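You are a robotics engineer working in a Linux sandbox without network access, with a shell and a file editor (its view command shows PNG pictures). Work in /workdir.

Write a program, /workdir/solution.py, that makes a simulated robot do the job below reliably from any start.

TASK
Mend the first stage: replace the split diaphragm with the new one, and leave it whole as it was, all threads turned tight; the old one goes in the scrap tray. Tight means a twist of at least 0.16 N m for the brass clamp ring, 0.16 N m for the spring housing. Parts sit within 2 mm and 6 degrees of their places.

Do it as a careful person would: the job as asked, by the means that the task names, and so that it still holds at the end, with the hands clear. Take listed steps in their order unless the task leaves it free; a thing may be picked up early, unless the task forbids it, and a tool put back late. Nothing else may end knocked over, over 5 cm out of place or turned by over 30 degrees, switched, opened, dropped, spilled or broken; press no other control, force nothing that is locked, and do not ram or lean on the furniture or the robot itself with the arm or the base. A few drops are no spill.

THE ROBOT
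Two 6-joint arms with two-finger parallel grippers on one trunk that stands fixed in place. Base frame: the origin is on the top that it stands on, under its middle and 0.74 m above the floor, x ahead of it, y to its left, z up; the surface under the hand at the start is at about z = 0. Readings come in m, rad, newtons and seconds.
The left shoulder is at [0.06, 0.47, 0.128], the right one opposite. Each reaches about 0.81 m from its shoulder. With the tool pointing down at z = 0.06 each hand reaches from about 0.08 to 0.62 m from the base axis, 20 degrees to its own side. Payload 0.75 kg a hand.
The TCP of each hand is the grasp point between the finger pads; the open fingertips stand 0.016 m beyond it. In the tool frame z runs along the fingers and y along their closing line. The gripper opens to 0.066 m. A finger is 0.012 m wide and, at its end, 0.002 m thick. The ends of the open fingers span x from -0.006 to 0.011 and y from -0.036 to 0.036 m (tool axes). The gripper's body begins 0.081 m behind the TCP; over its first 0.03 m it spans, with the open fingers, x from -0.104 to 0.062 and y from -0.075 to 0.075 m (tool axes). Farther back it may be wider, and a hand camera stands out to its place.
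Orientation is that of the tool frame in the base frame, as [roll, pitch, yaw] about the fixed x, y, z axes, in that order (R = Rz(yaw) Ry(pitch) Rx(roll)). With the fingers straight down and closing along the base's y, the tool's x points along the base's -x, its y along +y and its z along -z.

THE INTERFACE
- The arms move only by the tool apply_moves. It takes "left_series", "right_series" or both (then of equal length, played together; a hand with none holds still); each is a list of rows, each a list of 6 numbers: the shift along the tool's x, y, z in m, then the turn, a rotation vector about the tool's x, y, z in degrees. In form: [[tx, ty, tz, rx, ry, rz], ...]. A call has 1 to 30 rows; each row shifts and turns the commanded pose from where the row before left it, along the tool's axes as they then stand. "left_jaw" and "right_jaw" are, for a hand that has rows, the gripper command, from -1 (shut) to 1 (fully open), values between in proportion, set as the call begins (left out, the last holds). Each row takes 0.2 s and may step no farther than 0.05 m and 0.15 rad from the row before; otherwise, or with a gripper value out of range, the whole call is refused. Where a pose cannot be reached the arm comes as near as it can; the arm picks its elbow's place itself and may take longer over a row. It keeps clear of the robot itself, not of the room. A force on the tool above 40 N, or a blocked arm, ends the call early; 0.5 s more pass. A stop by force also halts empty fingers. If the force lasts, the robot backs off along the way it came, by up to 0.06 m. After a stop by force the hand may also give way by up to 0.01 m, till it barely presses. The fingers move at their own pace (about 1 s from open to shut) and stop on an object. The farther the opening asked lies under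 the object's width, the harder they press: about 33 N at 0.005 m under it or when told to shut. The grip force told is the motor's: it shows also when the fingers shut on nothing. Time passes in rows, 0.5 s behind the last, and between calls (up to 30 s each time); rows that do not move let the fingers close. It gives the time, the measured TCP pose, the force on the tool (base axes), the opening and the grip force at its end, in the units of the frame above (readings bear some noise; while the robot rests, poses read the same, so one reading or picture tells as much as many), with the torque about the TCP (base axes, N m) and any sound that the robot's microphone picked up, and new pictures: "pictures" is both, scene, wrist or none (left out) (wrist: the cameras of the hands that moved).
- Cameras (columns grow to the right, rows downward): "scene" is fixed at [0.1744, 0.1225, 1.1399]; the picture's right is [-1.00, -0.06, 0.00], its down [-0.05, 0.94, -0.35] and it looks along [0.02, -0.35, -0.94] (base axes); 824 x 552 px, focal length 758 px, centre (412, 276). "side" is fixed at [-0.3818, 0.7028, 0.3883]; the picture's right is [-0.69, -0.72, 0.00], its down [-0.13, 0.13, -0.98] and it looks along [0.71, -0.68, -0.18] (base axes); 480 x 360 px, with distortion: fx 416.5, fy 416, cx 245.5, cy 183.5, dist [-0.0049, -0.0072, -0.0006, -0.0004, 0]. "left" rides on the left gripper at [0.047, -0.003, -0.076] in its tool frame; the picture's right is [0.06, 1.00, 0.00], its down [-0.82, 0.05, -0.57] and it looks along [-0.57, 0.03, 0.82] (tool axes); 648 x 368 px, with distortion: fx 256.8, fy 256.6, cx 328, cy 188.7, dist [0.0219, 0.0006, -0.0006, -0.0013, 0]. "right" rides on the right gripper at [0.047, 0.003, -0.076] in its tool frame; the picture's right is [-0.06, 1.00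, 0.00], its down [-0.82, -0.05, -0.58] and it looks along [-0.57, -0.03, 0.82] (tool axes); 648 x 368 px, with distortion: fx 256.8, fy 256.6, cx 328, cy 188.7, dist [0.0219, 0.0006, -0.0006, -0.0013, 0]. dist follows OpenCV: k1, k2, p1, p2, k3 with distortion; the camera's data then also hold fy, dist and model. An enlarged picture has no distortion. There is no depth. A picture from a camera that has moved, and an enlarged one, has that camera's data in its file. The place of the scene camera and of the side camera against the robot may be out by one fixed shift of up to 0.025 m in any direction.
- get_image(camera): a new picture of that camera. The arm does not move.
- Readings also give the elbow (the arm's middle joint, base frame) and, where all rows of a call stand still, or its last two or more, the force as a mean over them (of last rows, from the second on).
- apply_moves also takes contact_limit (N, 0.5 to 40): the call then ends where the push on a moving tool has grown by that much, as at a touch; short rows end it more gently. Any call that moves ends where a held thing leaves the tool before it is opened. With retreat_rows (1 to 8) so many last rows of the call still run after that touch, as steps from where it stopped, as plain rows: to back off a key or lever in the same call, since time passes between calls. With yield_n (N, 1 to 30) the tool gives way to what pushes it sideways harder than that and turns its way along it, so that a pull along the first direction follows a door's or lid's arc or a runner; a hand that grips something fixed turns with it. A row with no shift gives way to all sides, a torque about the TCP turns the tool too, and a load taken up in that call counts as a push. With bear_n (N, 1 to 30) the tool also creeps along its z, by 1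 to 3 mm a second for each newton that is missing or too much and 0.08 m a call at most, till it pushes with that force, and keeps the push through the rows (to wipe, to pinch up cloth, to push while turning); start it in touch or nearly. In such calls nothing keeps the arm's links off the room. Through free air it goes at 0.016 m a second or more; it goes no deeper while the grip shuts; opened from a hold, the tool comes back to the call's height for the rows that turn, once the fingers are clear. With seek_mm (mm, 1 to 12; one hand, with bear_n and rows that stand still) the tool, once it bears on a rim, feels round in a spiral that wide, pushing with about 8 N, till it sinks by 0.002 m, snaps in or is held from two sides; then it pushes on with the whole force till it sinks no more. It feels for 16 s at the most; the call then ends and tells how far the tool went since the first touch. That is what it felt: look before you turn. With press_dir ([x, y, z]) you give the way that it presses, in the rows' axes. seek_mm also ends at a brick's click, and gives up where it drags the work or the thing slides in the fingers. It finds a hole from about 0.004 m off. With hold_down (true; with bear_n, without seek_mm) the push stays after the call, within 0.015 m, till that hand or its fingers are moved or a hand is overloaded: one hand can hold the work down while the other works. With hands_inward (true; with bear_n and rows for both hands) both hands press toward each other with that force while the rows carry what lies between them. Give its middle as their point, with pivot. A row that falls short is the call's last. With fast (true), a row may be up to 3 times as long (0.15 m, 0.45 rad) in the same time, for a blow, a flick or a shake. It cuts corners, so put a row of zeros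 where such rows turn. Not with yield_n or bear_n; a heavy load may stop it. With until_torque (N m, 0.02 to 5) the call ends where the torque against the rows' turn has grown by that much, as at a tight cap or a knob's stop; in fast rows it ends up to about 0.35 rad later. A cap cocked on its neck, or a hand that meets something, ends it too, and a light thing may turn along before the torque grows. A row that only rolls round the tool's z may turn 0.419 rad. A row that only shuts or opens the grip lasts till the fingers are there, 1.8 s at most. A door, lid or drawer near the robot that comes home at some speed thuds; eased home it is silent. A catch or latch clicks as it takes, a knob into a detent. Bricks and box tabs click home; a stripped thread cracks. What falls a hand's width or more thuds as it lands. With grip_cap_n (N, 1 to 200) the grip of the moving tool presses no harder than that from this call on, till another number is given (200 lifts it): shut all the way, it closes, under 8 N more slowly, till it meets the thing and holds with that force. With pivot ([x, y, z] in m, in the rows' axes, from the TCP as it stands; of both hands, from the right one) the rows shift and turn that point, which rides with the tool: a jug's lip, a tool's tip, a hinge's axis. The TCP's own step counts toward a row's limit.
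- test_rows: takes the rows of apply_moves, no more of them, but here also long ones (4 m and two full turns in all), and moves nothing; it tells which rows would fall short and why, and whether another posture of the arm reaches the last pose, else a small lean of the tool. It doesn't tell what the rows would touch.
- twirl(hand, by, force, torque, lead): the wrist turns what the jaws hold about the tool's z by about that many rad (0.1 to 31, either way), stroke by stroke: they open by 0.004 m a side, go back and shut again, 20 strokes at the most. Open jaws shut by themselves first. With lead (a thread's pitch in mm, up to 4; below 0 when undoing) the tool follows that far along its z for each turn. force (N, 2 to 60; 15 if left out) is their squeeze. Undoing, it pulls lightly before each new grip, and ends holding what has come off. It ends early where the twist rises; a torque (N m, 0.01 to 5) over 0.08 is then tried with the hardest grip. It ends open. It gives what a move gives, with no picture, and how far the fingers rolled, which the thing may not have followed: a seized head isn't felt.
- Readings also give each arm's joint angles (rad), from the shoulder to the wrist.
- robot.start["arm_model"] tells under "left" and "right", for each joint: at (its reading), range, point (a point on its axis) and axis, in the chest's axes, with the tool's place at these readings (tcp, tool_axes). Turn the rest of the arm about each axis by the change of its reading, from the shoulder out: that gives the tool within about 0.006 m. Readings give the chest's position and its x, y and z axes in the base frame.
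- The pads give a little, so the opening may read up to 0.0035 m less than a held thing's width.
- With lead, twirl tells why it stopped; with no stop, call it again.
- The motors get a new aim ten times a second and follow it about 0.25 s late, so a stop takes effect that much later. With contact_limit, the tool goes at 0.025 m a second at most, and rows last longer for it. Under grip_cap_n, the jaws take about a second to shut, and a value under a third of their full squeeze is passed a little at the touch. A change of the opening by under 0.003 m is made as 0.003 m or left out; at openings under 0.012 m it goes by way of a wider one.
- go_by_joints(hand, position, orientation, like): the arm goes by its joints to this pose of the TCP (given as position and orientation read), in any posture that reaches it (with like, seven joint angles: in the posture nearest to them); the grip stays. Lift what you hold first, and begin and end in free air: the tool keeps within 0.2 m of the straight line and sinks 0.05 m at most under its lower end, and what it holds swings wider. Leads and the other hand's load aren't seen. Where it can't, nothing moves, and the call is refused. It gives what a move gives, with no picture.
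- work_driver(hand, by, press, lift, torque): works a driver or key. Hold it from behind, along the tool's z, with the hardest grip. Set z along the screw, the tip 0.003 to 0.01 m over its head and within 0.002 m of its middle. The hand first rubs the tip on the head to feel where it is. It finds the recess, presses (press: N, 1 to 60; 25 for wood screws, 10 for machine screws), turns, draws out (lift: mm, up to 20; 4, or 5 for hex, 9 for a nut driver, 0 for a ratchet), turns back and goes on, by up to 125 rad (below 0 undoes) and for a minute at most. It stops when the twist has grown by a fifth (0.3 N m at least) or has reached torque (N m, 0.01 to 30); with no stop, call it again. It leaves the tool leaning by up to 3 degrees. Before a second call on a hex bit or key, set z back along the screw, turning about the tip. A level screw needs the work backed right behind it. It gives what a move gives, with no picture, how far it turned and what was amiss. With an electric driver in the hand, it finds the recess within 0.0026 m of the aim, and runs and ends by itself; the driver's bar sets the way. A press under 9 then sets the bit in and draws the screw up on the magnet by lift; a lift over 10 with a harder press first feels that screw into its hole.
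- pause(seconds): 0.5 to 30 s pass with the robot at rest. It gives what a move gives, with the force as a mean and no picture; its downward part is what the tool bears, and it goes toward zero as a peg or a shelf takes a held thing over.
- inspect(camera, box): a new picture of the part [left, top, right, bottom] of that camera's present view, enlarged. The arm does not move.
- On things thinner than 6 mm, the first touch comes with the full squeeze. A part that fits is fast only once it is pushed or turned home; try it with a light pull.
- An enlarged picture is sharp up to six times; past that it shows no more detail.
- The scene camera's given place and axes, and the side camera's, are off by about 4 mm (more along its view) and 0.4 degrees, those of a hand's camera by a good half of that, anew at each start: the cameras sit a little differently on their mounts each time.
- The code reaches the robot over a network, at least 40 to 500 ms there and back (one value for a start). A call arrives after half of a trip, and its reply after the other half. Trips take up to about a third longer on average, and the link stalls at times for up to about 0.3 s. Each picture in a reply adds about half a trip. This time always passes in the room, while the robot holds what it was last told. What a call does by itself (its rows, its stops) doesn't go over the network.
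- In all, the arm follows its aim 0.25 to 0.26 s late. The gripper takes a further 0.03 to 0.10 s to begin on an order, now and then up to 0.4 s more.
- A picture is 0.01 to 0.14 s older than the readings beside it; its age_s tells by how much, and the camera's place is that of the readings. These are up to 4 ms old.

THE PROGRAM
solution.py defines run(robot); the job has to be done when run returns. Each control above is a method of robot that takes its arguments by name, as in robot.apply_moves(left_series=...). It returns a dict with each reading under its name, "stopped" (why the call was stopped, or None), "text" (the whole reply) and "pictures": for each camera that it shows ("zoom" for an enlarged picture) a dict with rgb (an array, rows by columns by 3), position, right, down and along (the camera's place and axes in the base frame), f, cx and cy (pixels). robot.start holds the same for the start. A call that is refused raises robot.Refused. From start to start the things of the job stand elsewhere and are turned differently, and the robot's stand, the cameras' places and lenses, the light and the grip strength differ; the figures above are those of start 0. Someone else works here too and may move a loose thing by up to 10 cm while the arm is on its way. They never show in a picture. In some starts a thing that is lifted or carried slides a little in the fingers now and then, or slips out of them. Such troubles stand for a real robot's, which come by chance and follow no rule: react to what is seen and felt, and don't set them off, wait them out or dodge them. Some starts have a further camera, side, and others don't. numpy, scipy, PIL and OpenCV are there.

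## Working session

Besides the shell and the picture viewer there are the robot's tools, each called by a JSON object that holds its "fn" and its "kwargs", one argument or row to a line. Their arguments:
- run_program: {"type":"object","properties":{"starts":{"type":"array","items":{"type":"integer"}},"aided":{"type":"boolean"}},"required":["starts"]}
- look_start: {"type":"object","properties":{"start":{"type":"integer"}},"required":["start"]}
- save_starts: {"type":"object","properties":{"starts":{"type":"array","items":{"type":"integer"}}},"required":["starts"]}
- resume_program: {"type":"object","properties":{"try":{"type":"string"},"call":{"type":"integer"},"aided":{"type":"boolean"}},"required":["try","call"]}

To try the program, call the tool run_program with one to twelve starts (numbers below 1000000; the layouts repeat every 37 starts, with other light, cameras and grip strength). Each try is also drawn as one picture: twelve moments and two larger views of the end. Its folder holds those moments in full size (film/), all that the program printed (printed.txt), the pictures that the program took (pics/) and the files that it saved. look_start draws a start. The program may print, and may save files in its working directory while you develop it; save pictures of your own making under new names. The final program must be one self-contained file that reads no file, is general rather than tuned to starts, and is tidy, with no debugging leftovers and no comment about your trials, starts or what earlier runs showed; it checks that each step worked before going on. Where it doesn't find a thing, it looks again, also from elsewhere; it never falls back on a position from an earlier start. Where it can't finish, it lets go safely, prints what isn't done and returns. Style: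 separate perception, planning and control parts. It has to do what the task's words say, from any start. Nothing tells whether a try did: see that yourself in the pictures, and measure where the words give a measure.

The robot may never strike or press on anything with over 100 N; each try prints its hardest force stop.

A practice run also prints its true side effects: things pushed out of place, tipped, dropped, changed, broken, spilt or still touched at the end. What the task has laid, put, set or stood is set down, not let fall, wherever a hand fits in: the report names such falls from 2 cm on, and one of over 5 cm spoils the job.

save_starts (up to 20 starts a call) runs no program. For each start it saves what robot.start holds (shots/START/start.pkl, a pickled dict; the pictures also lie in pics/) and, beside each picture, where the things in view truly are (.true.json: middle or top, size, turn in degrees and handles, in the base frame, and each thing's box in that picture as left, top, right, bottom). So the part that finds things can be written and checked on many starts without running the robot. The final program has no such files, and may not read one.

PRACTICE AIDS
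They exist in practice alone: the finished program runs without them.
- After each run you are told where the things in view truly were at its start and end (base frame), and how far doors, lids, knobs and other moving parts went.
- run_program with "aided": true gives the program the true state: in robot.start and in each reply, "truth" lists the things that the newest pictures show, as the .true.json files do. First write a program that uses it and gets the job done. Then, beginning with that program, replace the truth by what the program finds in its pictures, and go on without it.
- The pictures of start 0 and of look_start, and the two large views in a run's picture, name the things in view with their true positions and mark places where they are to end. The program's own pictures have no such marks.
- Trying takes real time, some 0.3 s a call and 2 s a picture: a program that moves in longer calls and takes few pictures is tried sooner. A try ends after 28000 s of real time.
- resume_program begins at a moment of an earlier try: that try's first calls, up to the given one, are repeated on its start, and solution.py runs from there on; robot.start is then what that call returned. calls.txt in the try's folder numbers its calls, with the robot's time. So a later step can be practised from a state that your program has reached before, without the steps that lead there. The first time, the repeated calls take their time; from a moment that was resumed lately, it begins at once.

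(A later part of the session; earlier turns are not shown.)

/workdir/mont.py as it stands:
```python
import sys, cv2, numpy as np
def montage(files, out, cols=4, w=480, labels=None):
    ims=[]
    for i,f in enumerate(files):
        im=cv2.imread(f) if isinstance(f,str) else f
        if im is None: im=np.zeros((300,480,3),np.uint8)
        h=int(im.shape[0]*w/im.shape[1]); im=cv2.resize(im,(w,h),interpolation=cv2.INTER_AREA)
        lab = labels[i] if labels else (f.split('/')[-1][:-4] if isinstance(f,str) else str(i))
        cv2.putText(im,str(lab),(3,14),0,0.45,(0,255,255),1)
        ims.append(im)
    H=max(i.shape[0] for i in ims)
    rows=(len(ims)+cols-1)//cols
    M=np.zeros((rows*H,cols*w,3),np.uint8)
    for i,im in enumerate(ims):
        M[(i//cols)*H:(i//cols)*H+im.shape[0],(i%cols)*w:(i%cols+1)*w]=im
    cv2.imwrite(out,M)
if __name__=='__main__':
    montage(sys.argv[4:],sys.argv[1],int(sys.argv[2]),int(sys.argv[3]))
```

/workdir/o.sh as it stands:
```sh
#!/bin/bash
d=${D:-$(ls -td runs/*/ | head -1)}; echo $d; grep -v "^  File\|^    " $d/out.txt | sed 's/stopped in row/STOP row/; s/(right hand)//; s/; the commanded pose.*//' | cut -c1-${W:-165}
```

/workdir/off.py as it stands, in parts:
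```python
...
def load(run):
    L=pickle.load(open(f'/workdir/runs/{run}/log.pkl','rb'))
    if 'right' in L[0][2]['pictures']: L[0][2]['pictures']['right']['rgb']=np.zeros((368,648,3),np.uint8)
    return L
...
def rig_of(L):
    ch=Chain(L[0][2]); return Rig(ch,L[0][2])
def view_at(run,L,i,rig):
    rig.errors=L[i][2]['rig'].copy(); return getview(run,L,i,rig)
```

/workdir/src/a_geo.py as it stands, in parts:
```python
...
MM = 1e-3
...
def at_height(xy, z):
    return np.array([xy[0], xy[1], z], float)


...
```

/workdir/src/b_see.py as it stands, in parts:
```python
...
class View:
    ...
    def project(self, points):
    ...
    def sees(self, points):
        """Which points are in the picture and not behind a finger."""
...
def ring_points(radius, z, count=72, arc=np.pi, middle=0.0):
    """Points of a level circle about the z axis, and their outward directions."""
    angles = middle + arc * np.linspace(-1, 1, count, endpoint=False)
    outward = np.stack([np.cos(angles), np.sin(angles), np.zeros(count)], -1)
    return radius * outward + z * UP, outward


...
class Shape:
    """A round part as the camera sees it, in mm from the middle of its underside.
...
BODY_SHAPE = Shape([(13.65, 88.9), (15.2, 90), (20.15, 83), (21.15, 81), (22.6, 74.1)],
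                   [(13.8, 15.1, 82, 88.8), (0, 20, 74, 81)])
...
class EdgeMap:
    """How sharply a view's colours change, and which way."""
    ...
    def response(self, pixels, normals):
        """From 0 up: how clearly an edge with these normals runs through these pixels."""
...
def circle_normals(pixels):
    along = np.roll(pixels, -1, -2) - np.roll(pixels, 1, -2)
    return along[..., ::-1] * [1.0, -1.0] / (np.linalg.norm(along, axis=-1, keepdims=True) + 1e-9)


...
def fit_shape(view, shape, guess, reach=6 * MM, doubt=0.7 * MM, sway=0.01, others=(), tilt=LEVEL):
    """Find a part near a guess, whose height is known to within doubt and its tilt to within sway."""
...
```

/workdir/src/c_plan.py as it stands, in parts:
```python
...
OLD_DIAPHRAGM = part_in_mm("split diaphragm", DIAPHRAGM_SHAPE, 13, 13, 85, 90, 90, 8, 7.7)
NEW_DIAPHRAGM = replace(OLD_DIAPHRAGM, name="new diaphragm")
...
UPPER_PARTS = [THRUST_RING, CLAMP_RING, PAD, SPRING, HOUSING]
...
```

```bash
cd /workdir && for s in 0 1 4 6 7; do echo "--- $s"; D=runs/032_start$s W=175 ./o.sh | awk '/again/{f=1} f' | grep -A6 "grip.shut.set_jaws" | grep -v "press.step\|^--" | awk '/grip.shut/{c=0} {c++} c<=7' | head -42; done
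```

```text
--- 0
#112 grip.shut.set_jaws t=146 tips=[ 188.2 -229.    12.2] tilt=[-10.6  -9.8] j6=-0.89 F=[1, -3, 2] Tz=0.08 w=33.1 
#113 take_off.pick.lift t=147 p=[ 190.1 -231.2   29.7] tilt=[-10.2 -10.2] j6=-0.90 F=[0, -1, 0] Tz=0.02 w=27.8 STOP row 4 : the held thing left the tool
#114 take_off.pick.lift t=148 p=[ 190.1 -231.2   29.7] tilt=[-10.2 -10.2] j6=-0.91 F=[0, -2, 0] Tz=0.04 w=27.8 
Trying to topple: it slipped out of the fingers.
== mark 114 trouble stage 1
#115 put_away.rise.relax t=149 p=[ 189.2 -231.3   29.2] tilt=[-10.2  -9.8] j6=-0.91 F=[-1, 0, -3] Tz=-0.02 w=27.8 
#116 put_away.rise.lift t=151 p=[ 187.  -229.3   70.3] tilt=[-9.2 -9.6] j6=-0.96 F=[1, 2, 1] Tz=-0.05 w=5.5 STOP row 3 : the held thing left the tool
#205 grip.shut.set_jaws t=257 tips=[ 183.9 -228.7   12.7] tilt=[ -9.9 -10.3] j6=-0.91 F=[1, 0, 2] Tz=-0.03 w=33.1 
#206 take_off.pick.lift t=258 p=[ 185.4 -230.6   28. ] tilt=[ -9.8 -10.2] j6=-0.92 F=[1, -2, -2] Tz=0.11 w=29.3 STOP row 4 : the held thing left the tool
#207 take_off.pick.lift t=259 p=[ 185.4 -230.6   28.3] tilt=[ -9.7 -10.2] j6=-0.92 F=[0, -1, 1] Tz=0.01 w=29.0 
Trying to topple: it slipped out of the fingers.
== mark 207 trouble stage 1
#208 put_away.rise.relax t=260 p=[ 185.4 -230.7   28.2] tilt=[ -9.7 -10.2] j6=-0.92 F=[1, 4, -1] Tz=0.03 w=29.0 
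#209 put_away.rise.lift t=262 p=[ 184.8 -231.3   85.2] tilt=[ -9.1 -10.1] j6=-0.98 F=[1, -2, -1] Tz=0.07 w=0.0 STOP row 4 : the held thing left the tool
#296 grip.shut.set_jaws t=362 tips=[ 188.5 -236.5   13.1] tilt=[ -9.8 -10.6] j6=-0.94 F=[1, 0, 4] Tz=-0.01 w=33.6 
#297 take_off.pick.lift t=364 p=[ 191.9 -238.    31.1] tilt=[ -9.2 -10.7] j6=-0.96 F=[1, 0, -7] Tz=0.07 w=27.0 
Trying to topple: it slipped out of the fingers.
== mark 297 trouble stage 1
#298 put_away.rise.relax t=365 p=[ 192.  -237.9   31.3] tilt=[ -9.2 -10.7] j6=-0.96 F=[1, 1, -2] Tz=0.03 w=26.7 
#299 put_away.rise.lift t=367 p=[ 192.8 -237.8   70.8] tilt=[ -8.8 -11. ] j6=-1.01 F=[0, -1, 0] Tz=-0.02 w=0.0 STOP row 3 : the held thing left the tool
#300 set_down.go_over.travel t=368 p=[ 192.  -238.6  162.7] tilt=[ -9.2 -10.6] j6=-1.10 F=[-1, 0, -6] Tz=0.05 w=0.0 
--- 1
#109 grip.shut.set_jaws t=152 tips=[259.9 -68.4  15.9] tilt=[-21.8 -14.4] j6=0.87 F=[-2, -8, 2] Tz=0.02 w=29.4 
#110 take_off.pick.lift t=154 p=[254.8 -70.2  25.3] tilt=[-22.3 -14.1] j6=0.85 F=[1, 0, -6] Tz=0.06 w=29.4 
#111 put_away.rise.relax t=155 p=[254.9 -70.1  25.5] tilt=[-22.3 -14.1] j6=0.85 F=[1, 5, -2] Tz=0.04 w=29.4 
!! #112 MOVED scrap tray [0.345, -0.113, 0.011] -73.0 -> [0.344, -0.117, 0.011] -70.0
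#112 put_away.rise.lift t=158 p=[254.3 -69.5 108.3] tilt=[-22.3 -14.4] j6=0.78 F=[1, 6, 2] Tz=-0.04 w=4.9 STOP row 6 : the held thing left the tool
#113 put_away.rise.lift t=158 p=[254.3 -69.6 108.2] tilt=[-22.3 -14.4] j6=0.78 F=[2, 7, 3] Tz=-0.04 w=0.0 
Trying to topple: it slipped out of the fingers.
#207 grip.shut.set_jaws t=260 tips=[231.2 -86.7  13.4] tilt=[-0.2 -0.1] j6=0.96 F=[0, -1, 4] Tz=0.03 w=29.2 
#208 take_off.pick.lift t=261 p=[227.4 -87.8  26.7] tilt=[-0.6  0.2] j6=0.96 F=[0, 0, -7] Tz=0.04 w=29.2 
#209 put_away.rise.relax t=262 p=[227.4 -87.8  26.9] tilt=[-0.7  0.2] j6=0.96 F=[0, 1, -3] Tz=0.03 w=29.2 
#210 put_away.rise.lift t=265 p=[227.8 -88.  127.8] tilt=[-0.5  0.2] j6=0.95 F=[-1, -1, -2] Tz=-0.01 w=8.3 STOP row 7 : the held thing left the tool
#211 put_away.rise.lift t=266 p=[227.8 -88.  127.8] tilt=[-0.5  0.2] j6=0.95 F=[-1, -2, -1] Tz=-0.03 w=0.0 
Trying to topple: it slipped out of the fingers.
== mark 211 trouble stage 1
#296 grip.shut.set_jaws t=365 tips=[253.5 -12.5  13.2] tilt=[0.1 0.1] j6=1.28 F=[1, 3, 6] Tz=0.02 w=31.5 
#297 take_off.pick.lift t=367 p=[249.5 -14.2  21.6] tilt=[-0.4  0.5] j6=1.28 F=[0, 1, -7] Tz=-0.01 w=29.8 
#298 put_away.rise.relax t=367 p=[249.6 -14.4  21.9] tilt=[-0.5  0.6] j6=1.28 F=[-1, -2, -4] Tz=0.0 w=29.8 
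#299 put_away.rise.lift t=371 p=[249.4 -14.2 121.9] tilt=[-0.4  0.4] j6=1.28 F=[2, 6, 2] Tz=0.0 w=0.0 STOP row 7 : the held thing left the tool
#300 put_away.rise.lift t=371 p=[249.3 -14.2 121.8] tilt=[-0.4  0.4] j6=1.28 F=[2, 6, 2] Tz=-0.03 w=0.0 
Trying to topple: it slipped out of the fingers.
== mark 300 trouble stage 1
#378 grip.shut.set_jaws t=468 tips=[ 221.9 -110.6   12.8] tilt=[-0.1  0.2] j6=-1.08 F=[0, 2, 4] Tz=0.06 w=30.8 
#379 take_off.pick.lift t=470 p=[ 224.4 -113.8   27.1] tilt=[-0.4  0.4] j6=-1.08 F=[0, -1, -7] Tz=0.04 w=29.9 
#380 put_away.rise.relax t=470 p=[ 224.4 -113.8   27.4] tilt=[-0.4  0.5] j6=-1.08 F=[2, 6, -1] Tz=0.01 w=29.9 
#381 put_away.rise.lift t=473 p=[ 224.6 -113.   123.1] tilt=[-0.4  0.3] j6=-1.07 F=[-3, -2, -1] Tz=0.03 w=10.9 STOP row 7 : the held thing left the tool
#382 put_away.rise.lift t=474 p=[ 224.6 -113.   123.1] tilt=[-0.4  0.3] j6=-1.07 F=[0, 1, 0] Tz=0.0 w=0.0 
Trying to topple: it slipped out of the fingers.
== mark 382 trouble stage 1
--- 4
#108 grip.shut.set_jaws t=161 tips=[ 260.8 -179.6   17.7] tilt=[ -2.5 -19.8] j6=2.46 F=[-1, -1, 2] Tz=-0.03 w=29.2 
#109 take_off.pick.lift t=163 p=[ 258.7 -176.4   32.4] tilt=[ -2.7 -20. ] j6=2.44 F=[1, -2, -8] Tz=0.07 w=29.2 
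#110 put_away.rise.relax t=164 p=[ 258.3 -176.7   32.4] tilt=[ -2.8 -19.9] j6=2.43 F=[0, 0, -5] Tz=0.16 w=29.2 
!! #111 MOVED scrap tray [0.333, -0.126, 0.011] -70.0 -> [0.337, -0.107, 0.011] -77.0
#111 put_away.rise.lift t=167 p=[ 256.4 -174.4  143.6] tilt=[ -2.3 -19.6] j6=2.26 F=[1, 4, 2] Tz=-0.03 w=0.0 STOP row 8 : the held thing left the tool
#112 put_away.rise.lift t=168 p=[ 256.4 -174.5  143.5] tilt=[ -2.3 -19.6] j6=2.26 F=[1, 2, 2] Tz=-0.04 w=0.0 
Trying to topple: it slipped out of the fingers.
--- 6
#210 grip.shut.set_jaws t=308 tips=[ 171.8 -142.1   11.8] tilt=[-0.5  0.2] j6=1.30 F=[1, 2, 4] Tz=0.03 w=32.6 
#211 take_off.pick.lift t=310 p=[ 169.5 -142.1   28.5] tilt=[-0.9  0.2] j6=1.30 F=[0, 0, -7] Tz=-0.02 w=30.2 
#212 put_away.rise.relax t=311 p=[ 169.5 -141.4   29.1] tilt=[-0.8  0.2] j6=1.30 F=[-1, -1, -2] Tz=-0.02 w=30.2 
#213 put_away.rise.lift t=314 p=[ 168.  -141.2  175.5] tilt=[-1.   0.3] j6=1.29 F=[1, 0, -7] Tz=-0.05 w=29.3 
#214 put_away.go_over.travel t=316 p=[ 165.7 -143.   247.4] tilt=[0.3 0.1] j6=1.29 F=[1, 1, -6] Tz=0.0 w=29.3 
#215 put_away.go_over.travel t=320 p=[212.7 -40.1  97.9] tilt=[-0.1 -0.2] j6=0.06 F=[1, 1, 2] Tz=-0.03 w=29.3 
#292 grip.shut.set_jaws t=428 tips=[ 186.2 -204.3   11.6] tilt=[-14.7  -0.8] j6=-0.27 F=[0, 2, 5] Tz=-0.02 w=30.0 
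#293 take_off.pick.lift t=430 p=[ 185.6 -209.7   28. ] tilt=[-15.   -0.8] j6=-0.28 F=[0, -1, -8] Tz=0.04 w=29.8 
#294 put_away.rise.relax t=431 p=[ 185.4 -208.5   28.5] tilt=[-14.7  -0.6] j6=-0.28 F=[1, 3, -1] Tz=-0.03 w=29.8 
#295 put_away.rise.lift t=434 p=[ 182.8 -207.5  175.9] tilt=[-14.5  -0.7] j6=-0.33 F=[0, 0, -7] Tz=0.06 w=29.3 
#296 put_away.go_over.travel t=435 p=[ 182.  -207.3  246.8] tilt=[-14.1  -0.6] j6=-0.35 F=[1, -1, -8] Tz=-0.01 w=29.3 
#297 put_away.go_over.travel t=439 p=[208.7 -42.3 162.8] tilt=[-0.8 -0. ] j6=0.06 F=[-1, -3, -1] Tz=0.0 w=0.0 heard: thud | STOP row 10 : the held thing left the tool
#298 put_away.go_over.travel t=440 p=[208.6 -42.8 162.9] tilt=[-0.9  0. ] j6=0.06 F=[-1, -5, -3] Tz=-0.01 w=0.0 
--- 7
#109 grip.shut.set_jaws t=169 tips=[146.3   0.1  16.2] tilt=[23.4 32.7] j6=-1.97 F=[1, -2, 4] Tz=0.05 w=29.4 
#110 take_off.pick.lift t=171 p=[146.6  -1.5  25.1] tilt=[23.1 33.1] j6=-1.95 F=[-1, 1, -7] Tz=-0.21 w=29.4 
#111 put_away.rise.relax t=172 p=[146.8  -1.6  25.5] tilt=[22.9 33.1] j6=-1.94 F=[1, 4, -2] Tz=0.07 w=29.4 
#112 put_away.rise.lift t=175 p=[137.3  -4.2 174.6] tilt=[21.7 33.1] j6=-1.61 F=[1, 2, -7] Tz=-0.24 w=29.3 
#113 put_away.go_over.travel t=177 p=[134.6  -8.5 224.8] tilt=[22.3 33. ] j6=-1.52 F=[1, 3, -6] Tz=-0.14 w=29.3 
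#114 put_away.go_over.travel t=181 p=[254.4 -51.  100.3] tilt=[0.1 0.4] j6=-0.45 F=[1, 2, 3] Tz=-0.02 w=29.3 
#195 grip.shut.set_jaws t=295 tips=[ 219.8 -102.3   12.7] tilt=[-0.4 -0.2] j6=-0.63 F=[1, 3, 4] Tz=-0.01 w=31.4 
#196 take_off.pick.lift t=297 p=[ 220.2 -105.5   26.2] tilt=[-1.1  0. ] j6=-0.63 F=[0, 0, -7] Tz=0.05 w=30.0 
#197 put_away.rise.relax t=298 p=[ 220.4 -105.1   26.7] tilt=[-0.8  0.1] j6=-0.63 F=[1, 5, -1] Tz=0.0 w=30.0 
#198 put_away.rise.lift t=301 p=[ 208.8 -107.2  174.6] tilt=[-0.6  0.4] j6=-0.64 F=[1, 0, -6] Tz=0.04 w=29.5 
#199 put_away.go_over.travel t=303 p=[ 204.1 -107.9  243.6] tilt=[-0.2  0.1] j6=-0.64 F=[-1, -4, -8] Tz=0.01 w=29.5 
#200 put_away.go_over.travel t=306 p=[261.9 -52.8 105.1] tilt=[ 0.5 -0.3] j6=-0.46 F=[0, 1, 3] Tz=0.0 w=29.5 
#290 grip.shut.set_jaws t=427 tips=[ 197.  -122.9   14.1] tilt=[-0.1 -0.1] j6=-0.62 F=[-1, -1, 6] Tz=0.07 w=31.2 
#291 take_off.pick.lift t=429 p=[ 196.7 -125.2   28.9] tilt=[ 0.  -0.1] j6=-0.62 F=[0, 0, -8] Tz=0.05 w=29.5 
#292 put_away.rise.relax t=430 p=[ 196.5 -125.1   29.2] tilt=[-0.  -0.1] j6=-0.62 F=[2, 3, -2] Tz=0.02 w=29.5 
#293 put_away.rise.lift t=433 p=[ 185.9 -126.7  175.2] tilt=[0.  0.4] j6=-0.63 F=[2, 1, -7] Tz=0.0 w=29.3 
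#294 put_away.go_over.travel t=434 p=[ 180.3 -128.4  245.3] tilt=[-0.4 -0. ] j6=-0.62 F=[-2, -7, -7] Tz=0.02 w=29.3 
#295 put_away.go_over.travel t=437 p=[261.1 -53.  103.3] tilt=[0.5 0.1] j6=-0.47 F=[0, 1, 3] Tz=0.02 w=29.3 
```

```bash
cd /workdir && for s in 3 2; do echo "--- $s"; D=runs/032_start$s W=190 ./o.sh | awk '/again/{f=1} f' | awk '/Trying/{print; exit} {print}' | cut -c1-190 | head -48; done; cat runs/032_start6/printed.txt | tail -20
```

```text
--- 3
== mark 92 again stage 1
#94 hover.go_over.travel t=136 tips=[222.5 -61.9  83.7] tilt=[-0.2 -0.3] j6=0.10 F=[0, 1, 4] Tz=-0.01 w=66.1 
  #95 fit pick.locate.sight spring housi d=[-7.  -7.5 -0.5] at [214.6 -67.8   1.9] tilt=[-0.2 -0.1] share=0.08 | spring [152, -28, 0] y136 t0 ; first [284, -335, 0] y-83 t0
#96 look_round.go_over.travel t=138 tips=[222.7 -61.2 158.3] tilt=[-0.3  0.2] j6=0.09 F=[0, 1, -5] Tz=0.03 w=66.1 
#97 look_round.go_over.travel t=140 tips=[ 264.1 -100.1  249.5] tilt=[ 0.5 14.5] j6=1.11 F=[-8, -11, -7] Tz=-0.1 w=66.1 
  #98 outline [] | scrap [309, -126, 0] y-87 t0 ; first [284, -335, 0] y-83 t0 ; spring [152, -28, 0] y136 t0
  #98 standing [[182.0, -48.0, 0.0], [196.0, -56.0, 0.0], [292.0, -148.0, 4.0]]
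  #99 fit locate.search.sight spring housi d=[-1.8 -2.7  0.4] at [179.8 -50.9   0.4] tilt=[0.2 0.3] share=0.24 | spring [152, -28, 0] y136 t0 ; first [284, -335, 0] y-83 t0
  #100 fit locate.search.sight spring housi d=[-4.   5.7  0.1] at [191.6 -50.5   0.1] tilt=[ 0.1 -0.1] share=0.16 | spring [152, -28, 0] y136 t0 ; first [284, -335, 0] y-83 t0
  #101 fit locate.search.sight spring housi d=[-3.5 -6.2  0.4] at [ 288.1 -154.4    4.4] tilt=[ 0.  -0.2] share=0.07 | spring [152, -28, 0] y136 t0 ; first [284, -335, 0] y-83 t0
#102 look_round.go_over.travel t=145 tips=[272.2 -99.  241.4] tilt=[-0.2 -5.5] j6=1.19 F=[7, 12, 5] Tz=0.04 w=66.1 
  #103 outline [[0.409, -0.151, 4.68]] | scrap [309, -126, 0] y-87 t0 ; first [284, -335, 0] y-83 t0 ; spring [152, -28, 0] y136 t0
  #104 fit locate.search.fit_best spring housi d=[ 8.  -3.5 -0.2] at [ 416.5 -180.1   16.8] tilt=[104.6  -0. ] share=0.22 | spring [152, -28, 0] y136 t0 ; first [284, -335, 0] y-83 t0
  #104 fit locate.search.fit_best spring housi d=[ 6.3 -3.5 -0.1] at [ 416.6 -180.1   16.9] tilt=[103.6   5.8] share=0.24 | spring [152, -28, 0] y136 t0 ; first [284, -335, 0] y-83 t0
  #104 fit locate.search.fit_best spring housi d=[ 9.9 -3.4  0. ] at [ 416.5 -179.9   17. ] tilt=[105.1  -6.5] share=0.22 | spring [152, -28, 0] y136 t0 ; first [284, -335, 0] y-83 t0
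  #104 fit locate.search.fit_best spring housi d=[ 5.2 -1.9  0. ] at [ 417.3 -178.4   17. ] tilt=[103.9  12.6] share=0.22 | spring [152, -28, 0] y136 t0 ; first [284, -335, 0] y-83 t0
  #104 fit locate.search.fit_best spring housi d=[10.2 -2.5 -0.4] at [ 415.  -178.7   16.6] tilt=[105.5 -16.3] share=0.18 | spring [152, -28, 0] y136 t0 ; first [284, -335, 0] y-83 t0
  #104 fit locate.search.fit_best spring housi d=[ 8.4 -2.4  0. ] at [ 422.2 -178.6   17. ] tilt=[101.4  17.5] share=0.27 | spring [152, -28, 0] y136 t0 ; first [284, -335, 0] y-83 t0
  #104 fit locate.search.fit_best spring housi d=[ 9.4 -1.  -0.2] at [ 412.4 -176.8   16.8] tilt=[103.2 -24.6] share=0.17 | spring [152, -28, 0] y136 t0 ; first [284, -335, 0] y-83 t0
  #104 standing [[326.0, -154.0, 4.0], [376.0, -128.0, 0.0], [380.0, -190.0, 0.0]]
  #105 fit locate.search.sight spring housi d=[-1.4 -1.3  0. ] at [ 324.2 -155.5    4. ] tilt=[0.1 0. ] share=0.18 | spring [152, -28, 0] y136 t0 ; first [284, -335, 0] y-83 t0
  #106 fit locate.search.sight spring housi d=[-1.3 -5.9 -0. ] at [ 374.3 -134.2   -0. ] tilt=[0.1 0.1] share=0.14 | spring [152, -28, 0] y136 t0 ; first [284, -335, 0] y-83 t0
  #107 fit locate.search.sight spring housi d=[ 1.8 -2.2 -0.1] at [ 381.4 -192.4   -0.1] tilt=[0.1 0.2] share=0.06 | spring [152, -28, 0] y136 t0 ; first [284, -335, 0] y-83 t0
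#108 look_round.go_over.travel t=151 tips=[ 261.  -100.8  249.9] tilt=[ 0.  35.6] j6=1.16 F=[-11, -11, -7] Tz=-0.11 w=66.1 
  #109 outline [] | scrap [309, -126, 0] y-87 t0 ; first [284, -335, 0] y-83 t0 ; spring [152, -28, 0] y136 t0
  #109 standing [[194.0, -52.0, 0.0], [158.0, -28.0, 0.0], [204.0, 8.0, 0.0]]
  #110 fit locate.search.sight spring housi d=[-2.8 -3.  -0.2] at [190.8 -55.2  -0.2] tilt=[-0.1 -0. ] share=0.23 | spring [152, -28, 0] y136 t0 ; first [284, -335, 0] y-83 t0
  #111 fit locate.search.sight spring housi d=[1.5 0.6 0.9] at [159.1 -27.6   0.9] tilt=[0.6 0.7] share=0.20 | spring [152, -28, 0] y136 t0 ; first [284, -335, 0] y-83 t0
  #112 fit locate.search.sight spring housi d=[ 3.5 -1.3 -0. ] at [207.1   6.4  -0. ] tilt=[ 0. -0.] share=0.04 | spring [152, -28, 0] y136 t0 ; first [284, -335, 0] y-83 t0
#113 look_round.go_over.travel t=156 tips=[ 266.  -100.1  239.7] tilt=[-0.4 15.4] j6=1.12 F=[10, 12, 6] Tz=0.07 w=66.1 
  #114 outline [] | scrap [309, -126, 0] y-87 t0 ; first [284, -335, 0] y-83 t0 ; spring [152, -28, 0] y136 t0
  #114 standing [[266.0, 176.0, 0.0], [186.0, -54.0, 0.0], [280.0, 170.0, 0.0]]
  #115 fit locate.search.sight spring housi d=[-7.2  2.   0. ] at [258.4 178.    0. ] tilt=[-0.2  0.3] share=0.08 | spring [152, -28, 0] y136 t0 ; first [284, -335, 0] y-83 t0
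  #116 fit locate.search.sight spring housi d=[-3.   4.8  0.1] at [182.6 -49.2   0.1] tilt=[0.  0.2] share=0.23 | spring [152, -28, 0] y136 t0 ; first [284, -335, 0] y-83 t0
  #117 fit locate.search.sight spring housi d=[-1.   2.1 -0. ] at [278.6 172.1  -0. ] tilt=[-0.4 -0.1] share=0.15 | spring [152, -28, 0] y136 t0 ; first [284, -335, 0] y-83 t0
#118 look_round.go_over.travel t=160 tips=[ 260.4 -101.   251.7] tilt=[ 0.4 35.5] j6=1.16 F=[-10, -11, -7] Tz=-0.13 w=66.1 
  #119 outline [] | scrap [309, -126, 0] y-87 t0 ; first [284, -335, 0] y-83 t0 ; spring [152, -28, 0] y136 t0
  #119 standing [[158.0, -28.0, 0.0], [194.0, -52.0, 0.0], [190.0, -34.0, 0.0]]
  #120 fit locate.search.sight spring housi d=[ 0.8 -0.5  0.2] at [158.4 -28.5   0.2] tilt=[0.2 0.3] share=0.25 | spring [152, -28, 0] y136 t0 ; first [284, -335, 0] y-83 t0
  #121 fit locate.search.sight spring housi d=[-1.8 -2.2  0.1] at [191.8 -54.2   0.1] tilt=[-0. -0.] share=0.20 | spring [152, -28, 0] y136 t0 ; first [284, -335, 0] y-83 t0
  #122 fit locate.search.sight spring housi d=[ 1.  -5.5  0.1] at [190.6 -39.5   0.1] tilt=[0. 0.] share=0.21 | spring [152, -28, 0] y136 t0 ; first [284, -335, 0] y-83 t0
#123 look_round.go_over.travel t=165 tips=[270.5 -99.1 239.5] tilt=[-0.1 -5.9] j6=1.19 F=[7, 12, 5] Tz=0.02 w=66.1 
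  #124 outline [] | scrap [309, -126, 0] y-87 t0 ; first [284, -335, 0] y-83 t0 ; spring [152, -28, 0] y136 t0
  #124 standing [[300.0, 162.0, 0.0], [284.0, 166.0, 0.0], [316.0, 162.0, 0.0]]
  #125 fit locate.search.sight spring housi d=[ 5.2  0.  -0.2] at [304.8 162.   -0.2] tilt=[0.2 0.2] share=0.10 | spring [152, -28, 0] y136 t0 ; first [284, -335, 0] y-83 t0
  #126 fit locate.search.sight spring housi d=[-1.2  0.6  0.1] at [282.4 166.6   0.1] tilt=[-0.2  0.1] share=0.11 | spring [152, -28, 0] y136 t0 ; first [284, -335, 0] y-83 t0
  #127 fit locate.search.sight spring housi d=[-3.3  1.   0. ] at [312.3 163.    0. ] tilt=[ 0.4 -0.2] share=0.07 | spring [152, -28, 0] y136 t0 ; first [284, -335, 0] y-83 t0
#128 look_round.go_over.travel t=170 tips=[ 265.5 -231.6  248.1] tilt=[ 0.1 15. ] j6=0.87 F=[7, 7, 3] Tz=-0.05 w=66.1 
--- 2
== mark 83 again stage 1
#85 hover.go_over.travel t=135 tips=[134.6  15.4  88.5] tilt=[-5.3 24.8] j6=1.11 F=[2, 2, 4] Tz=0.08 w=65.9 
  #86 fit pick.locate.sight spring housi d=[ 6.8  5.8 -0.1] at [139.7  19.1  -0.1] tilt=[0.  0.1] share=0.03 | spring [329, -1, 0] y110 t0 ; first [271, -309, 0] y-79 t0
#87 look_round.go_over.travel t=137 tips=[133.6  16.2 164.4] tilt=[-5.5 25.3] j6=1.20 F=[-6, -18, -6] Tz=-0.11 w=65.9 
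#88 look_round.go_over.travel t=140 tips=[260.6 -97.4 245.1] tilt=[-0.3 31.9] j6=1.13 F=[-1, 1, -6] Tz=-0.15 w=65.9 
  #89 outline [] | scrap [311, -133, 0] y-91 t0 ; first [271, -309, 0] y-79 t0 ; spring [329, -1, 0] y110 t0
  #89 standing [[235.0, 1.0, 0.0], [201.0, 9.0, 0.0]]
  #90 fit locate.search.sight spring housi d=[-6.3 -6.6  0. ] at [228.7  -5.3   0. ] tilt=[0. 0.] share=0.00 | spring [329, -1, 0] y110 t0 ; first [271, -309, 0] y-79 t0
  #91 fit locate.search.sight spring housi d=[ 6.6 -6.   0. ] at [207.6   3.3   0. ] tilt=[ 0. -0.] share=0.01 | spring [329, -1, 0] y110 t0 ; first [271, -309, 0] y-79 t0
#92 look_round.go_over.travel t=143 tips=[ 259.5 -102.   252.6] tilt=[ 1.1 37.6] j6=1.16 F=[2, 3, 4] Tz=-0.02 w=65.9 
  #93 outline [] | scrap [311, -133, 0] y-91 t0 ; first [271, -309, 0] y-79 t0 ; spring [329, -1, 0] y110 t0
  #93 standing [[202.0, 7.0, 0.0]]
  #94 fit locate.search.sight spring housi d=[1.3 1.4 0. ] at [203.3   8.7   0. ] tilt=[-0.  0.] share=0.17 | spring [329, -1, 0] y110 t0 ; first [271, -309, 0] y-79 t0
#95 look_round.go_over.travel t=147 tips=[262.5 -99.1 240.4] tilt=[-0.9 32.6] j6=1.14 F=[13, 14, 6] Tz=0.07 w=65.9 
  #96 outline [] | scrap [311, -133, 0] y-91 t0 ; first [271, -309, 0] y-79 t0 ; spring [329, -1, 0] y110 t0
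  #96 standing [[223.0, -14.0, 0.0]]
  #97 fit locate.search.sight spring housi d=[-0.7 -1.3  0. ] at [222.3 -15.3   0. ] tilt=[-0.  0.] share=0.10 | spring [329, -1, 0] y110 t0 ; first [271, -309, 0] y-79 t0
#98 look_round.go_over.travel t=151 tips=[ 257.5 -101.2  253.4] tilt=[ 1.1 37.4] j6=1.16 F=[-6, -5, -2] Tz=-0.16 w=65.9 
  #99 outline [] | scrap [311, -133, 0] y-91 t0 ; first [271, -309, 0] y-79 t0 ; spring [329, -1, 0] y110 t0
  #99 standing [[202.0, 8.0, 0.0]]
  #100 fit locate.search.sight spring housi d=[-1.1 -2.6 -0. ] at [200.9   5.4  -0. ] tilt=[-0.  -0.1] share=0.16 | spring [329, -1, 0] y110 t0 ; first [271, -309, 0] y-79 t0
#101 look_round.go_over.travel t=155 tips=[268.8 -98.3 238.7] tilt=[-1.1 12.1] j6=1.11 F=[10, 14, 7] Tz=0.09 w=65.9 
  #102 outline [] | scrap [311, -133, 0] y-91 t0 ; first [271, -309, 0] y-79 t0 ; spring [329, -1, 0] y110 t0
  #102 standing [[313.0, -27.0, 0.0], [311.0, -5.0, 0.0], [311.0, -59.0, 0.0]]
  #103 fit locate.search.sight spring housi d=[-3.   4.1 -0.3] at [310.  -22.7  -0.3] tilt=[0.1 0.4] share=0.23 | spring [329, -1, 0] y110 t0 ; first [271, -309, 0] y-79 t0
  #104 fit locate.search.sight spring housi d=[-6.4 -5.7 -0. ] at [304.6 -10.5  -0. ] tilt=[0. 0.] share=0.03 | spring [329, -1, 0] y110 t0 ; first [271, -309, 0] y-79 t0
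  #105 fit locate.search.sight spring housi d=[ 0.8  2.8 -0. ] at [311.8 -55.9  -0. ] tilt=[-0.1  0. ] share=0.06 | spring [329, -1, 0] y110 t0 ; first [271, -309, 0] y-79 t0
#106 look_round.go_over.travel t=159 tips=[266.5 -99.9 244.5] tilt=[ 0.  10.4] j6=1.12 F=[10, 13, 7] Tz=0.06 w=65.9 
  #107 outline [] | scrap [311, -133, 0] y-91 t0 ; first [271, -309, 0] y-79 t0 ; spring [329, -1, 0] y110 t0
  #107 standing [[261.0, 176.0, 0.0], [279.0, 172.0, 0.0], [311.0, -26.0, 0.0]]
  #108 fit locate.search.sight spring housi d=[-5.1  1.7  0.1] at [255.8 177.7   0.1] tilt=[ 0.2 -0.2] share=0.10 | spring [329, -1, 0] y110 t0 ; first [271, -309, 0] y-79 t0
  #109 fit locate.search.sight spring housi d=[-3.8 -0.3 -0.3] at [275.2 171.7  -0.3] tilt=[-0.8  0.1] share=0.11 | spring [329, -1, 0] y110 t0 ; first [271, -309, 0] y-79 t0
  #110 fit locate.search.sight spring housi d=[ 2.6 -1.7  0. ] at [313.6 -27.7   0. ] tilt=[0.1 0. ] share=0.20 | spring [329, -1, 0] y110 t0 ; first [271, -309, 0] y-79 t0
#111 look_round.go_over.travel t=164 tips=[ 260.3 -158.5  248.4] tilt=[ 0.3 31.9] j6=0.99 F=[9, 10, 4] Tz=-0.13 w=65.9 
  #112 outline [] | scrap [311, -133, 0] y-91 t0 ; first [271, -309, 0] y-79 t0 ; spring [329, -1, 0] y110 t0
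  #112 standing [[239.0, -59.0, 0.0], [229.0, -243.0, 18.0], [231.0, -215.0, 0.0]]
  #113 fit locate.search.sight spring housi d=[-6.6 -6.   0. ] at [232.4 -64.7   0. ] tilt=[0. 0.] share=0.00 | spring [329, -1, 0] y110 t0 ; first [271, -309, 0] y-79 t0
  #114 fit locate.search.sight spring housi d=[-0.6 -1.4  0. ] at [ 228.3 -244.1   17.5] tilt=[0.1 0.1] share=0.09 | spring [329, -1, 0] y110 t0 ; first [271, -309, 0] y-79 t0
  #115 fit locate.search.sight spring housi d=[ 5.1 -5.2 -0.3] at [ 236.1 -220.    -0.3] tilt=[ 0.2 -0.2] share=0.10 | spring [329, -1, 0] y110 t0 ; first [271, -309, 0] y-79 t0
#116 look_round.go_over.travel t=169 tips=[ 260.5 -156.9  250.7] tilt=[ 0.7 37.9] j6=1.01 F=[-10, -8, -6] Tz=-0.11 w=65.9 
  #117 outline [] | scrap [311, -133, 0] y-91 t0 ; first [271, -309, 0] y-79 t0 ; spring [329, -1, 0] y110 t0
  #117 standing [[54.0, -97.0, 0.0]]
  #118 fit locate.search.sight spring housi d=[ 0.2  2.3 -0. ] at [ 54.2 -94.4  -0. ] tilt=[-0.1  0. ] share=0.24 | spring [329, -1, 0] y110 t0 ; first [271, -309, 0] y-79 t0
#119 look_round.go_over.travel t=174 tips=[ 266.7 -156.   241. ] tilt=[-0.6 10.9] j6=1.01 F=[9, 10, 6] Tz=0.09 w=65.9 
  #120 outline [] | scrap [311, -133, 0] y-91 t0 ; first [271, -309, 0] y-79 t0 ; spring [329, -1, 0] y110 t0
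  #120 standing [[303.0, -67.0, 0.0], [325.0, -237.0, 18.0], [311.0, -203.0, 0.0]]
  #121 fit locate.search.sight spring housi d=[3.4 4.9 0. ] at [306.4 -61.8   0. ] tilt=[0. 0.] share=0.00 | spring [329, -1, 0] y110 t0 ; first [271, -309, 0] y-79 t0
  #122 fit locate.search.sight spring housi d=[-0.6  3.  -0. ] at [ 324.4 -233.7   17.5] tilt=[-0.  0.] share=0.07 | spring [329, -1, 0] y110 t0 ; first [271, -309, 0] y-79 t0
```

```bash
cd /workdir && python3 mont.py /tmp/m.png 2 648 runs/032_start3/c098_zoom.png runs/032_start3/c109_zoom.png runs/032_start3/c111_zoom.png runs/032_start3/c120_zoom.png runs/032_start2/c102_zoom.png runs/032_start2/c107_zoom.png; ls runs/032_start3 | head; cat t24.py; cat off.py
```

```text
c002_right.png
c003_zoom.png
c005_zoom.png
c007_zoom.png
c009_zoom.png
c011_zoom.png
c014_right.png
c021_zoom.png
c022_zoom.png
c033_zoom.png
exec(open('off.py').read())
for a in sys.argv[1:]:
    run,ns=a.split(':'); L=load(run)
    for n in map(int,ns.split(',')):
        v=view_at(run,L,n,rig_of(L)); near=hit(v,np.array(v.rgb.shape[1::-1])*[.5,.4],0.02); t=time.time(); out=''
        for g in spot_lying_housing(v,near,0.15):
            f=fit_best(v,LYING_SHAPE,g,reach=10*MM,doubt=0.9*MM,sway=0.05); out+=f' {(f.place*1e3).round()} h{np.degrees(np.arctan2(-f.tilt[0],f.tilt[1])):.0f} s={f.share:.2f};'
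        print(run,n,out,f'{time.time()-t:.1f}s')
# offline helpers on top of src
import pickle,sys,glob,time
exec(''.join(open(f).read() for f in sorted(glob.glob('/workdir/src/[a-e]_*.py'))))
np.set_printoptions(precision=3, suppress=True, linewidth=170)
from mont import montage
def load(run):
    L=pickle.load(open(f'/workdir/runs/{run}/log.pkl','rb'))
    if 'right' in L[0][2]['pictures']: L[0][2]['pictures']['right']['rgb']=np.zeros((368,648,3),np.uint8)
    return L
def pic(run,L,i):
    P=L[i][2]['pictures']; name=list(P)[0]; d=dict(P[name]); d['rgb']=cv2.imread(f'/workdir/runs/{run}/c{i:03d}_{name}.png')[:,:,::-1]; return d
def seedq(L,i):
    while 'right_joint angles' not in L[i][2]: i-=1
    return np.array(L[i][2]['right_joint angles'])[Chain.MOVING]
def wid(L,i):
    while 'right_gripper_width' not in L[i][2]: i-=1
    return L[i][2]['right_gripper_width']
def getview(run,L,i,rig): return View(pic(run,L,i),rig,seedq(L,i),wid(L,i))
def draw(im,uv,col=(0,255,0),s=1,r=12):
    for u in np.asarray(uv).reshape(-1,2):
        if np.all(np.abs(u)<5000): cv2.circle(im,(int((u[0]+.5)*s*16-8),int((u[1]+.5)*s*16-8)),r,col,-1,cv2.LINE_AA,4)
def bgr(v,s=1):
    im=np.clip(v.rgb[:,:,::-1],0,255).astype(np.uint8).copy()
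    return cv2.resize(im,None,fx=s,fy=s,interpolation=cv2.INTER_CUBIC) if s!=1 else im
def hit(v,uv,z):
    n=(np.asarray(uv,float)-v.centre)/v.focal
    if v.distortion is not None: n=cv2.undistortPoints(n.reshape(-1,1,2),np.eye(3),np.array(v.distortion,float)).reshape(n.shape)
    d=np.concatenate([n,np.ones(n.shape[:-1]+(1,))],-1)@v.axes.T
    return v.position+d*((z-v.position[2])/d[...,2:3])
def truth(r): return {t['name']:t for t in r.get('truth',[])}
def rig_of(L):
    ch=Chain(L[0][2]); return Rig(ch,L[0][2])
def view_at(run,L,i,rig):
    rig.errors=L[i][2]['rig'].copy(); return getview(run,L,i,rig)
```

View /tmp/m.png

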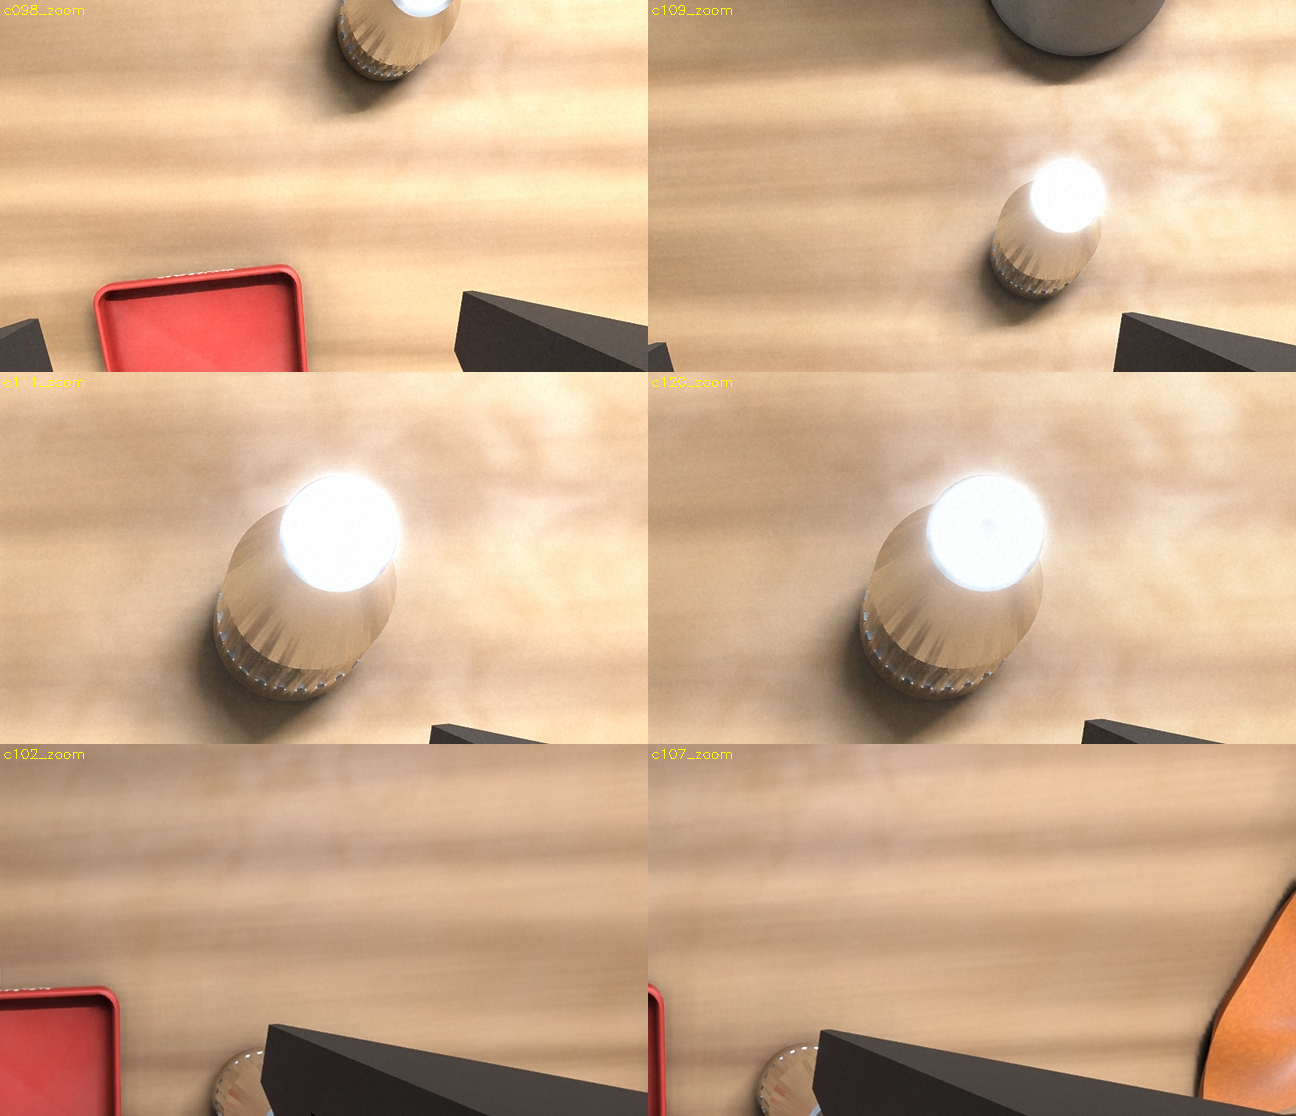

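```bash
cd /workdir && cat t23.py; cat > t26.py <<'E'
exec(open('off.py').read())
# response map over (r,z) for the standing housing
import matplotlib
rs=np.arange(10,27,0.25); zs=np.arange(-2,73,0.5); acc=np.zeros((len(zs),len(rs))); cnt=np.zeros_like(acc); k=0
for run in sorted(glob.glob('runs/030_start*'))[:8]:
    run=run.split('/')[1]; L=load(run); rig=rig_of(L); F=pickle.load(open(f'runs/{run}/fits.pkl','rb'))
    for f in F:
        if f['part']=='spring housing' and f['share']>0.7 and f['place'][2]<0.005:
            v=view_at(run,L,f['n'],rig); E=EdgeMap(v,1.1); k+=1
            for i,z in enumerate(zs):
                P=f['place']+np.array([ring_points(r*MM,z*MM,72)[0] for r in rs])
                px=v.project(P); out=(P-f['place'])[...,:2]; eye=(v.position-f['place'])[:2]
                front=(out@eye>0)&v.sees(P)
                R=np.minimum(E.response(px,circle_normals(px)),3.5)
                acc[i]+=(R*front).sum(1); cnt[i]+=front.sum(1)
M=acc/np.maximum(cnt,1); print(k)
from scipy.ndimage import maximum_filter
pk=(M==maximum_filter(M,5))&(M>0.7)
for i,j in zip(*np.nonzero(pk)): print(rs[j],zs[i],round(M[i,j],2))
cv2.imwrite('/tmp/m.png',cv2.resize(np.clip(M[::-1]*100,0,255).astype(np.uint8),None,fx=4,fy=6,interpolation=cv2.INTER_NEAREST))
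E
sed -i '/import matplotlib/d' t26.py; python3 t26.py
```

```text
exec(open('off.py').read())
PARTS={p.name:p for p in [OLD_DIAPHRAGM,NEW_DIAPHRAGM]+UPPER_PARTS}
class Un(pickle.Unpickler):
    def persistent_load(self,n): return PARTS[n]
# first holds
t=time.time(); n=0
for d in sorted(glob.glob('runs/028_*')+glob.glob('runs/030_*')):
    for f in sorted(glob.glob(d+'/state_*.pkl')):
        s=Un(open(f,'rb')).load()
        if s['what']=='stage' and s['stage']>=8:
            b=Bench(np.zeros(3)); vars(b).update(s['bench']); part=UPPER_PARTS[s['stage']-8]
            if part not in b.places: continue
            h=next(b.holds_for(part,part,b.places[part],LEVEL)); n+=1
            if abs(h[0]-b.usual_yaw(b.places[part]))>1e-6 or h[1]!=UPRIGHT: print(d,part.name,h,b.usual_yaw(b.places[part]))
print(n,time.time()-t)
# refits
rows=[]
for run in ['030_start9','030_start47','030_start56']:
    L=load(run); rig=rig_of(L)
    for F in pickle.load(open(f'runs/{run}/fits.pkl','rb')):
        v=view_at(run,L,F['n'],rig); part=PARTS[F['part']]; k=dict(F['k'])
        if 'sight_in_hand' in F['by']: v.opening+=3*MM
        if 'sight_on_body' in F['by']: k['others']=[(BODY_SHAPE,at_height(F['holder'],0))]+[(PARTS[o].shape,at_height(F['holder'],PARTS[o].seat)) for o in F['stack'][:-1]]
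        f=fit_shape(v,part.shape,F['guess'],**k); rows.append((norm(f.place-F['place'])*1e3,f.share-F['share']))
        if rows[-1][0]>0.3 or rows[-1][1]<-0.05: print(run,F['n'],F['by'],part.name,(f.place-F['place'])*1e3,round(F['share'],2),round(f.share,2))
print(np.percentile(rows,[1,50,99],axis=0),len(rows))
15
24.0 -2.0 1.15
24.5 3.0 1.26
24.5 10.0 1.32
24.75 12.0 1.35
24.5 34.5 2.07
15.0 68.5 3.25
13.0 71.5 3.27
```

View /tmp/m.png

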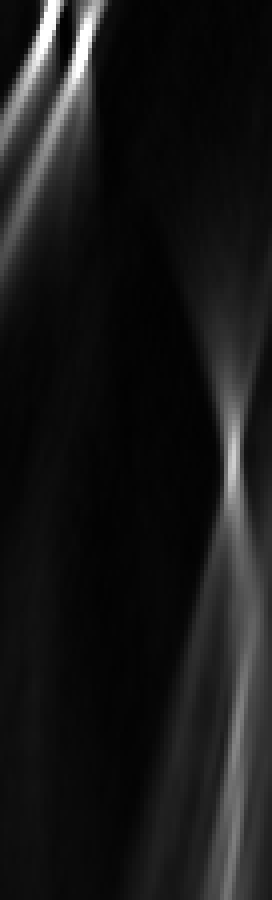

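```bash
cd /workdir && cat > t27.py <<'E'
exec(open('off.py').read())
PARTS={p.name:p for p in [OLD_DIAPHRAGM,NEW_DIAPHRAGM]+UPPER_PARTS}
SOL=[(0, 24, 0, 24), (0, 20, 24, 45), (0, 14.8, 45, 69)]
base=[(3.9, 71.3), (12.85, 71.3), (15.1, 69.2)]
S={'old':Shape(base,SOL),
   'a':Shape(base+[(24.4,34.5)],[(0,24,0,34.2),(0,19,34.2,48),(0,14.8,48,69)]),
   'b':Shape(base+[(24.4,34.5),(24.3,0.3)],[(0,24,0,34.2),(0,19,34.2,48),(0,14.8,48,69)]),
   'c':Shape(base+[(24.4,34.5),(24.3,0.3),(24.7,11.5)],[(0,24,0,34.2),(0,19,34.2,48),(0,14.8,48,69)])}
from collections import defaultdict
R=defaultdict(list)
for run in ['030_start9','030_start47','030_start56','030_start39','030_start41','028_start3']:
    try: L=load(run)
    except Exception: continue
    rig=rig_of(L)
    for F in pickle.load(open(f'runs/{run}/fits.pkl','rb')):
        if F['part']!='spring housing' or F['share']<0.6: continue
        v=view_at(run,L,F['n'],rig); k=dict(F['k'])
        if 'sight_in_hand' in F['by']: v.opening+=3*MM
        if 'sight_on_body' in F['by']: k['others']=[(BODY_SHAPE,at_height(F['holder'],0))]
        for n,s in S.items():
            f=fit_shape(v,s,F['guess'],**k); R[(F['by'].split('.')[-2],n)].append(np.r_[(f.place-F['place'])*1e3,f.share])
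for k in sorted(R): a=np.array(R[k]); print(k,len(a),a.mean(0),a.std(0),a[:,3].min().round(2))
for run,n,p in [('032_start3',111,(158,-28)),('032_start3',120,(158,-28)),('032_start3',109,(158,-28))]:
    L=load(run); v=view_at(run,L,n,rig_of(L))
    for m,s in S.items():
        f=fit_shape(v,s,np.r_[p,0]*MM); print(n,m,f.place*1e3,round(f.share,2))
E
ls -d runs/030_*; python3 t27.py
```

```text
runs/030_start15
runs/030_start17
runs/030_start37
runs/030_start40
runs/030_start41
runs/030_start44
runs/030_start47
runs/030_start49
runs/030_start50
runs/030_start53
runs/030_start56
runs/030_start9
('locate', 'a') 4 [ 0.02  -0.013 -0.06   0.899] [0.065 0.205 0.068 0.019] 0.87
('locate', 'b') 4 [ 0.088  0.02  -0.069  0.878] [0.099 0.201 0.068 0.021] 0.85
('locate', 'c') 4 [ 0.062  0.026 -0.062  0.851] [0.091 0.205 0.069 0.018] 0.83
('locate', 'old') 4 [ 0.     0.    -0.     0.931] [0.    0.    0.    0.016] 0.91
('regrip', 'a') 32 [0.428 0.216 0.093 0.776] [0.182 0.113 0.06  0.031] 0.71
('regrip', 'b') 32 [0.39  0.214 0.086 0.746] [0.122 0.152 0.052 0.033] 0.68
('regrip', 'c') 32 [0.361 0.229 0.085 0.733] [0.152 0.141 0.052 0.03 ] 0.66
('regrip', 'old') 32 [0.    0.    0.    0.806] [0.    0.    0.    0.034] 0.72
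('set_down', 'a') 4 [ 0.019 -0.005 -0.065  0.893] [0.122 0.142 0.035 0.019] 0.86
('set_down', 'b') 4 [ 0.041  0.024 -0.067  0.88 ] [0.126 0.147 0.041 0.018] 0.86
('set_down', 'c') 4 [ 0.063  0.027 -0.06   0.849] [0.114 0.166 0.06  0.017] 0.82
('set_down', 'old') 4 [ 0.     0.    -0.     0.935] [0.    0.    0.    0.025] 0.9
('sight_in_hand', 'a') 8 [-0.083 -0.252  0.07   0.76 ] [0.214 0.234 0.043 0.056] 0.67
('sight_in_hand', 'b') 8 [-0.114 -0.125  0.053  0.762] [0.266 0.244 0.041 0.053] 0.68
('sight_in_hand', 'c') 8 [-0.084 -0.079  0.041  0.744] [0.282 0.267 0.041 0.059] 0.65
('sight_in_hand', 'old') 8 [-0.016 -0.005  0.003  0.795] [0.032 0.023 0.01  0.055] 0.7
('sight_on_body', 'a') 8 [-0.057  0.342  0.159  0.908] [0.136 0.548 0.132 0.021] 0.86
('sight_on_body', 'b') 8 [-0.01   0.304  0.155  0.866] [0.115 0.452 0.14  0.027] 0.82
('sight_on_body', 'c') 8 [-0.041  0.289  0.162  0.843] [0.121 0.457 0.132 0.024] 0.8
('sight_on_body', 'old') 8 [ 0.    -0.    -0.     0.929] [0.    0.    0.001 0.01 ] 0.91
111 old [159.174 -27.585   0.922] 0.21
111 a [159.957 -28.316   0.586] 0.27
111 b [159.875 -28.256   0.451] 0.31
111 c [159.924 -28.227   0.407] 0.35
120 old [158.436 -28.473   0.149] 0.25
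120 a [159.891 -28.426   0.859] 0.29
120 b [159.77  -28.333   0.676] 0.34
120 c [159.832 -28.319   0.616] 0.37
109 old [163.249 -29.24    0.191] 0.17
109 a [159.805 -28.335   0.311] 0.26
109 b [159.564 -28.175   0.197] 0.29
109 c [159.644 -28.215   0.252] 0.29
```

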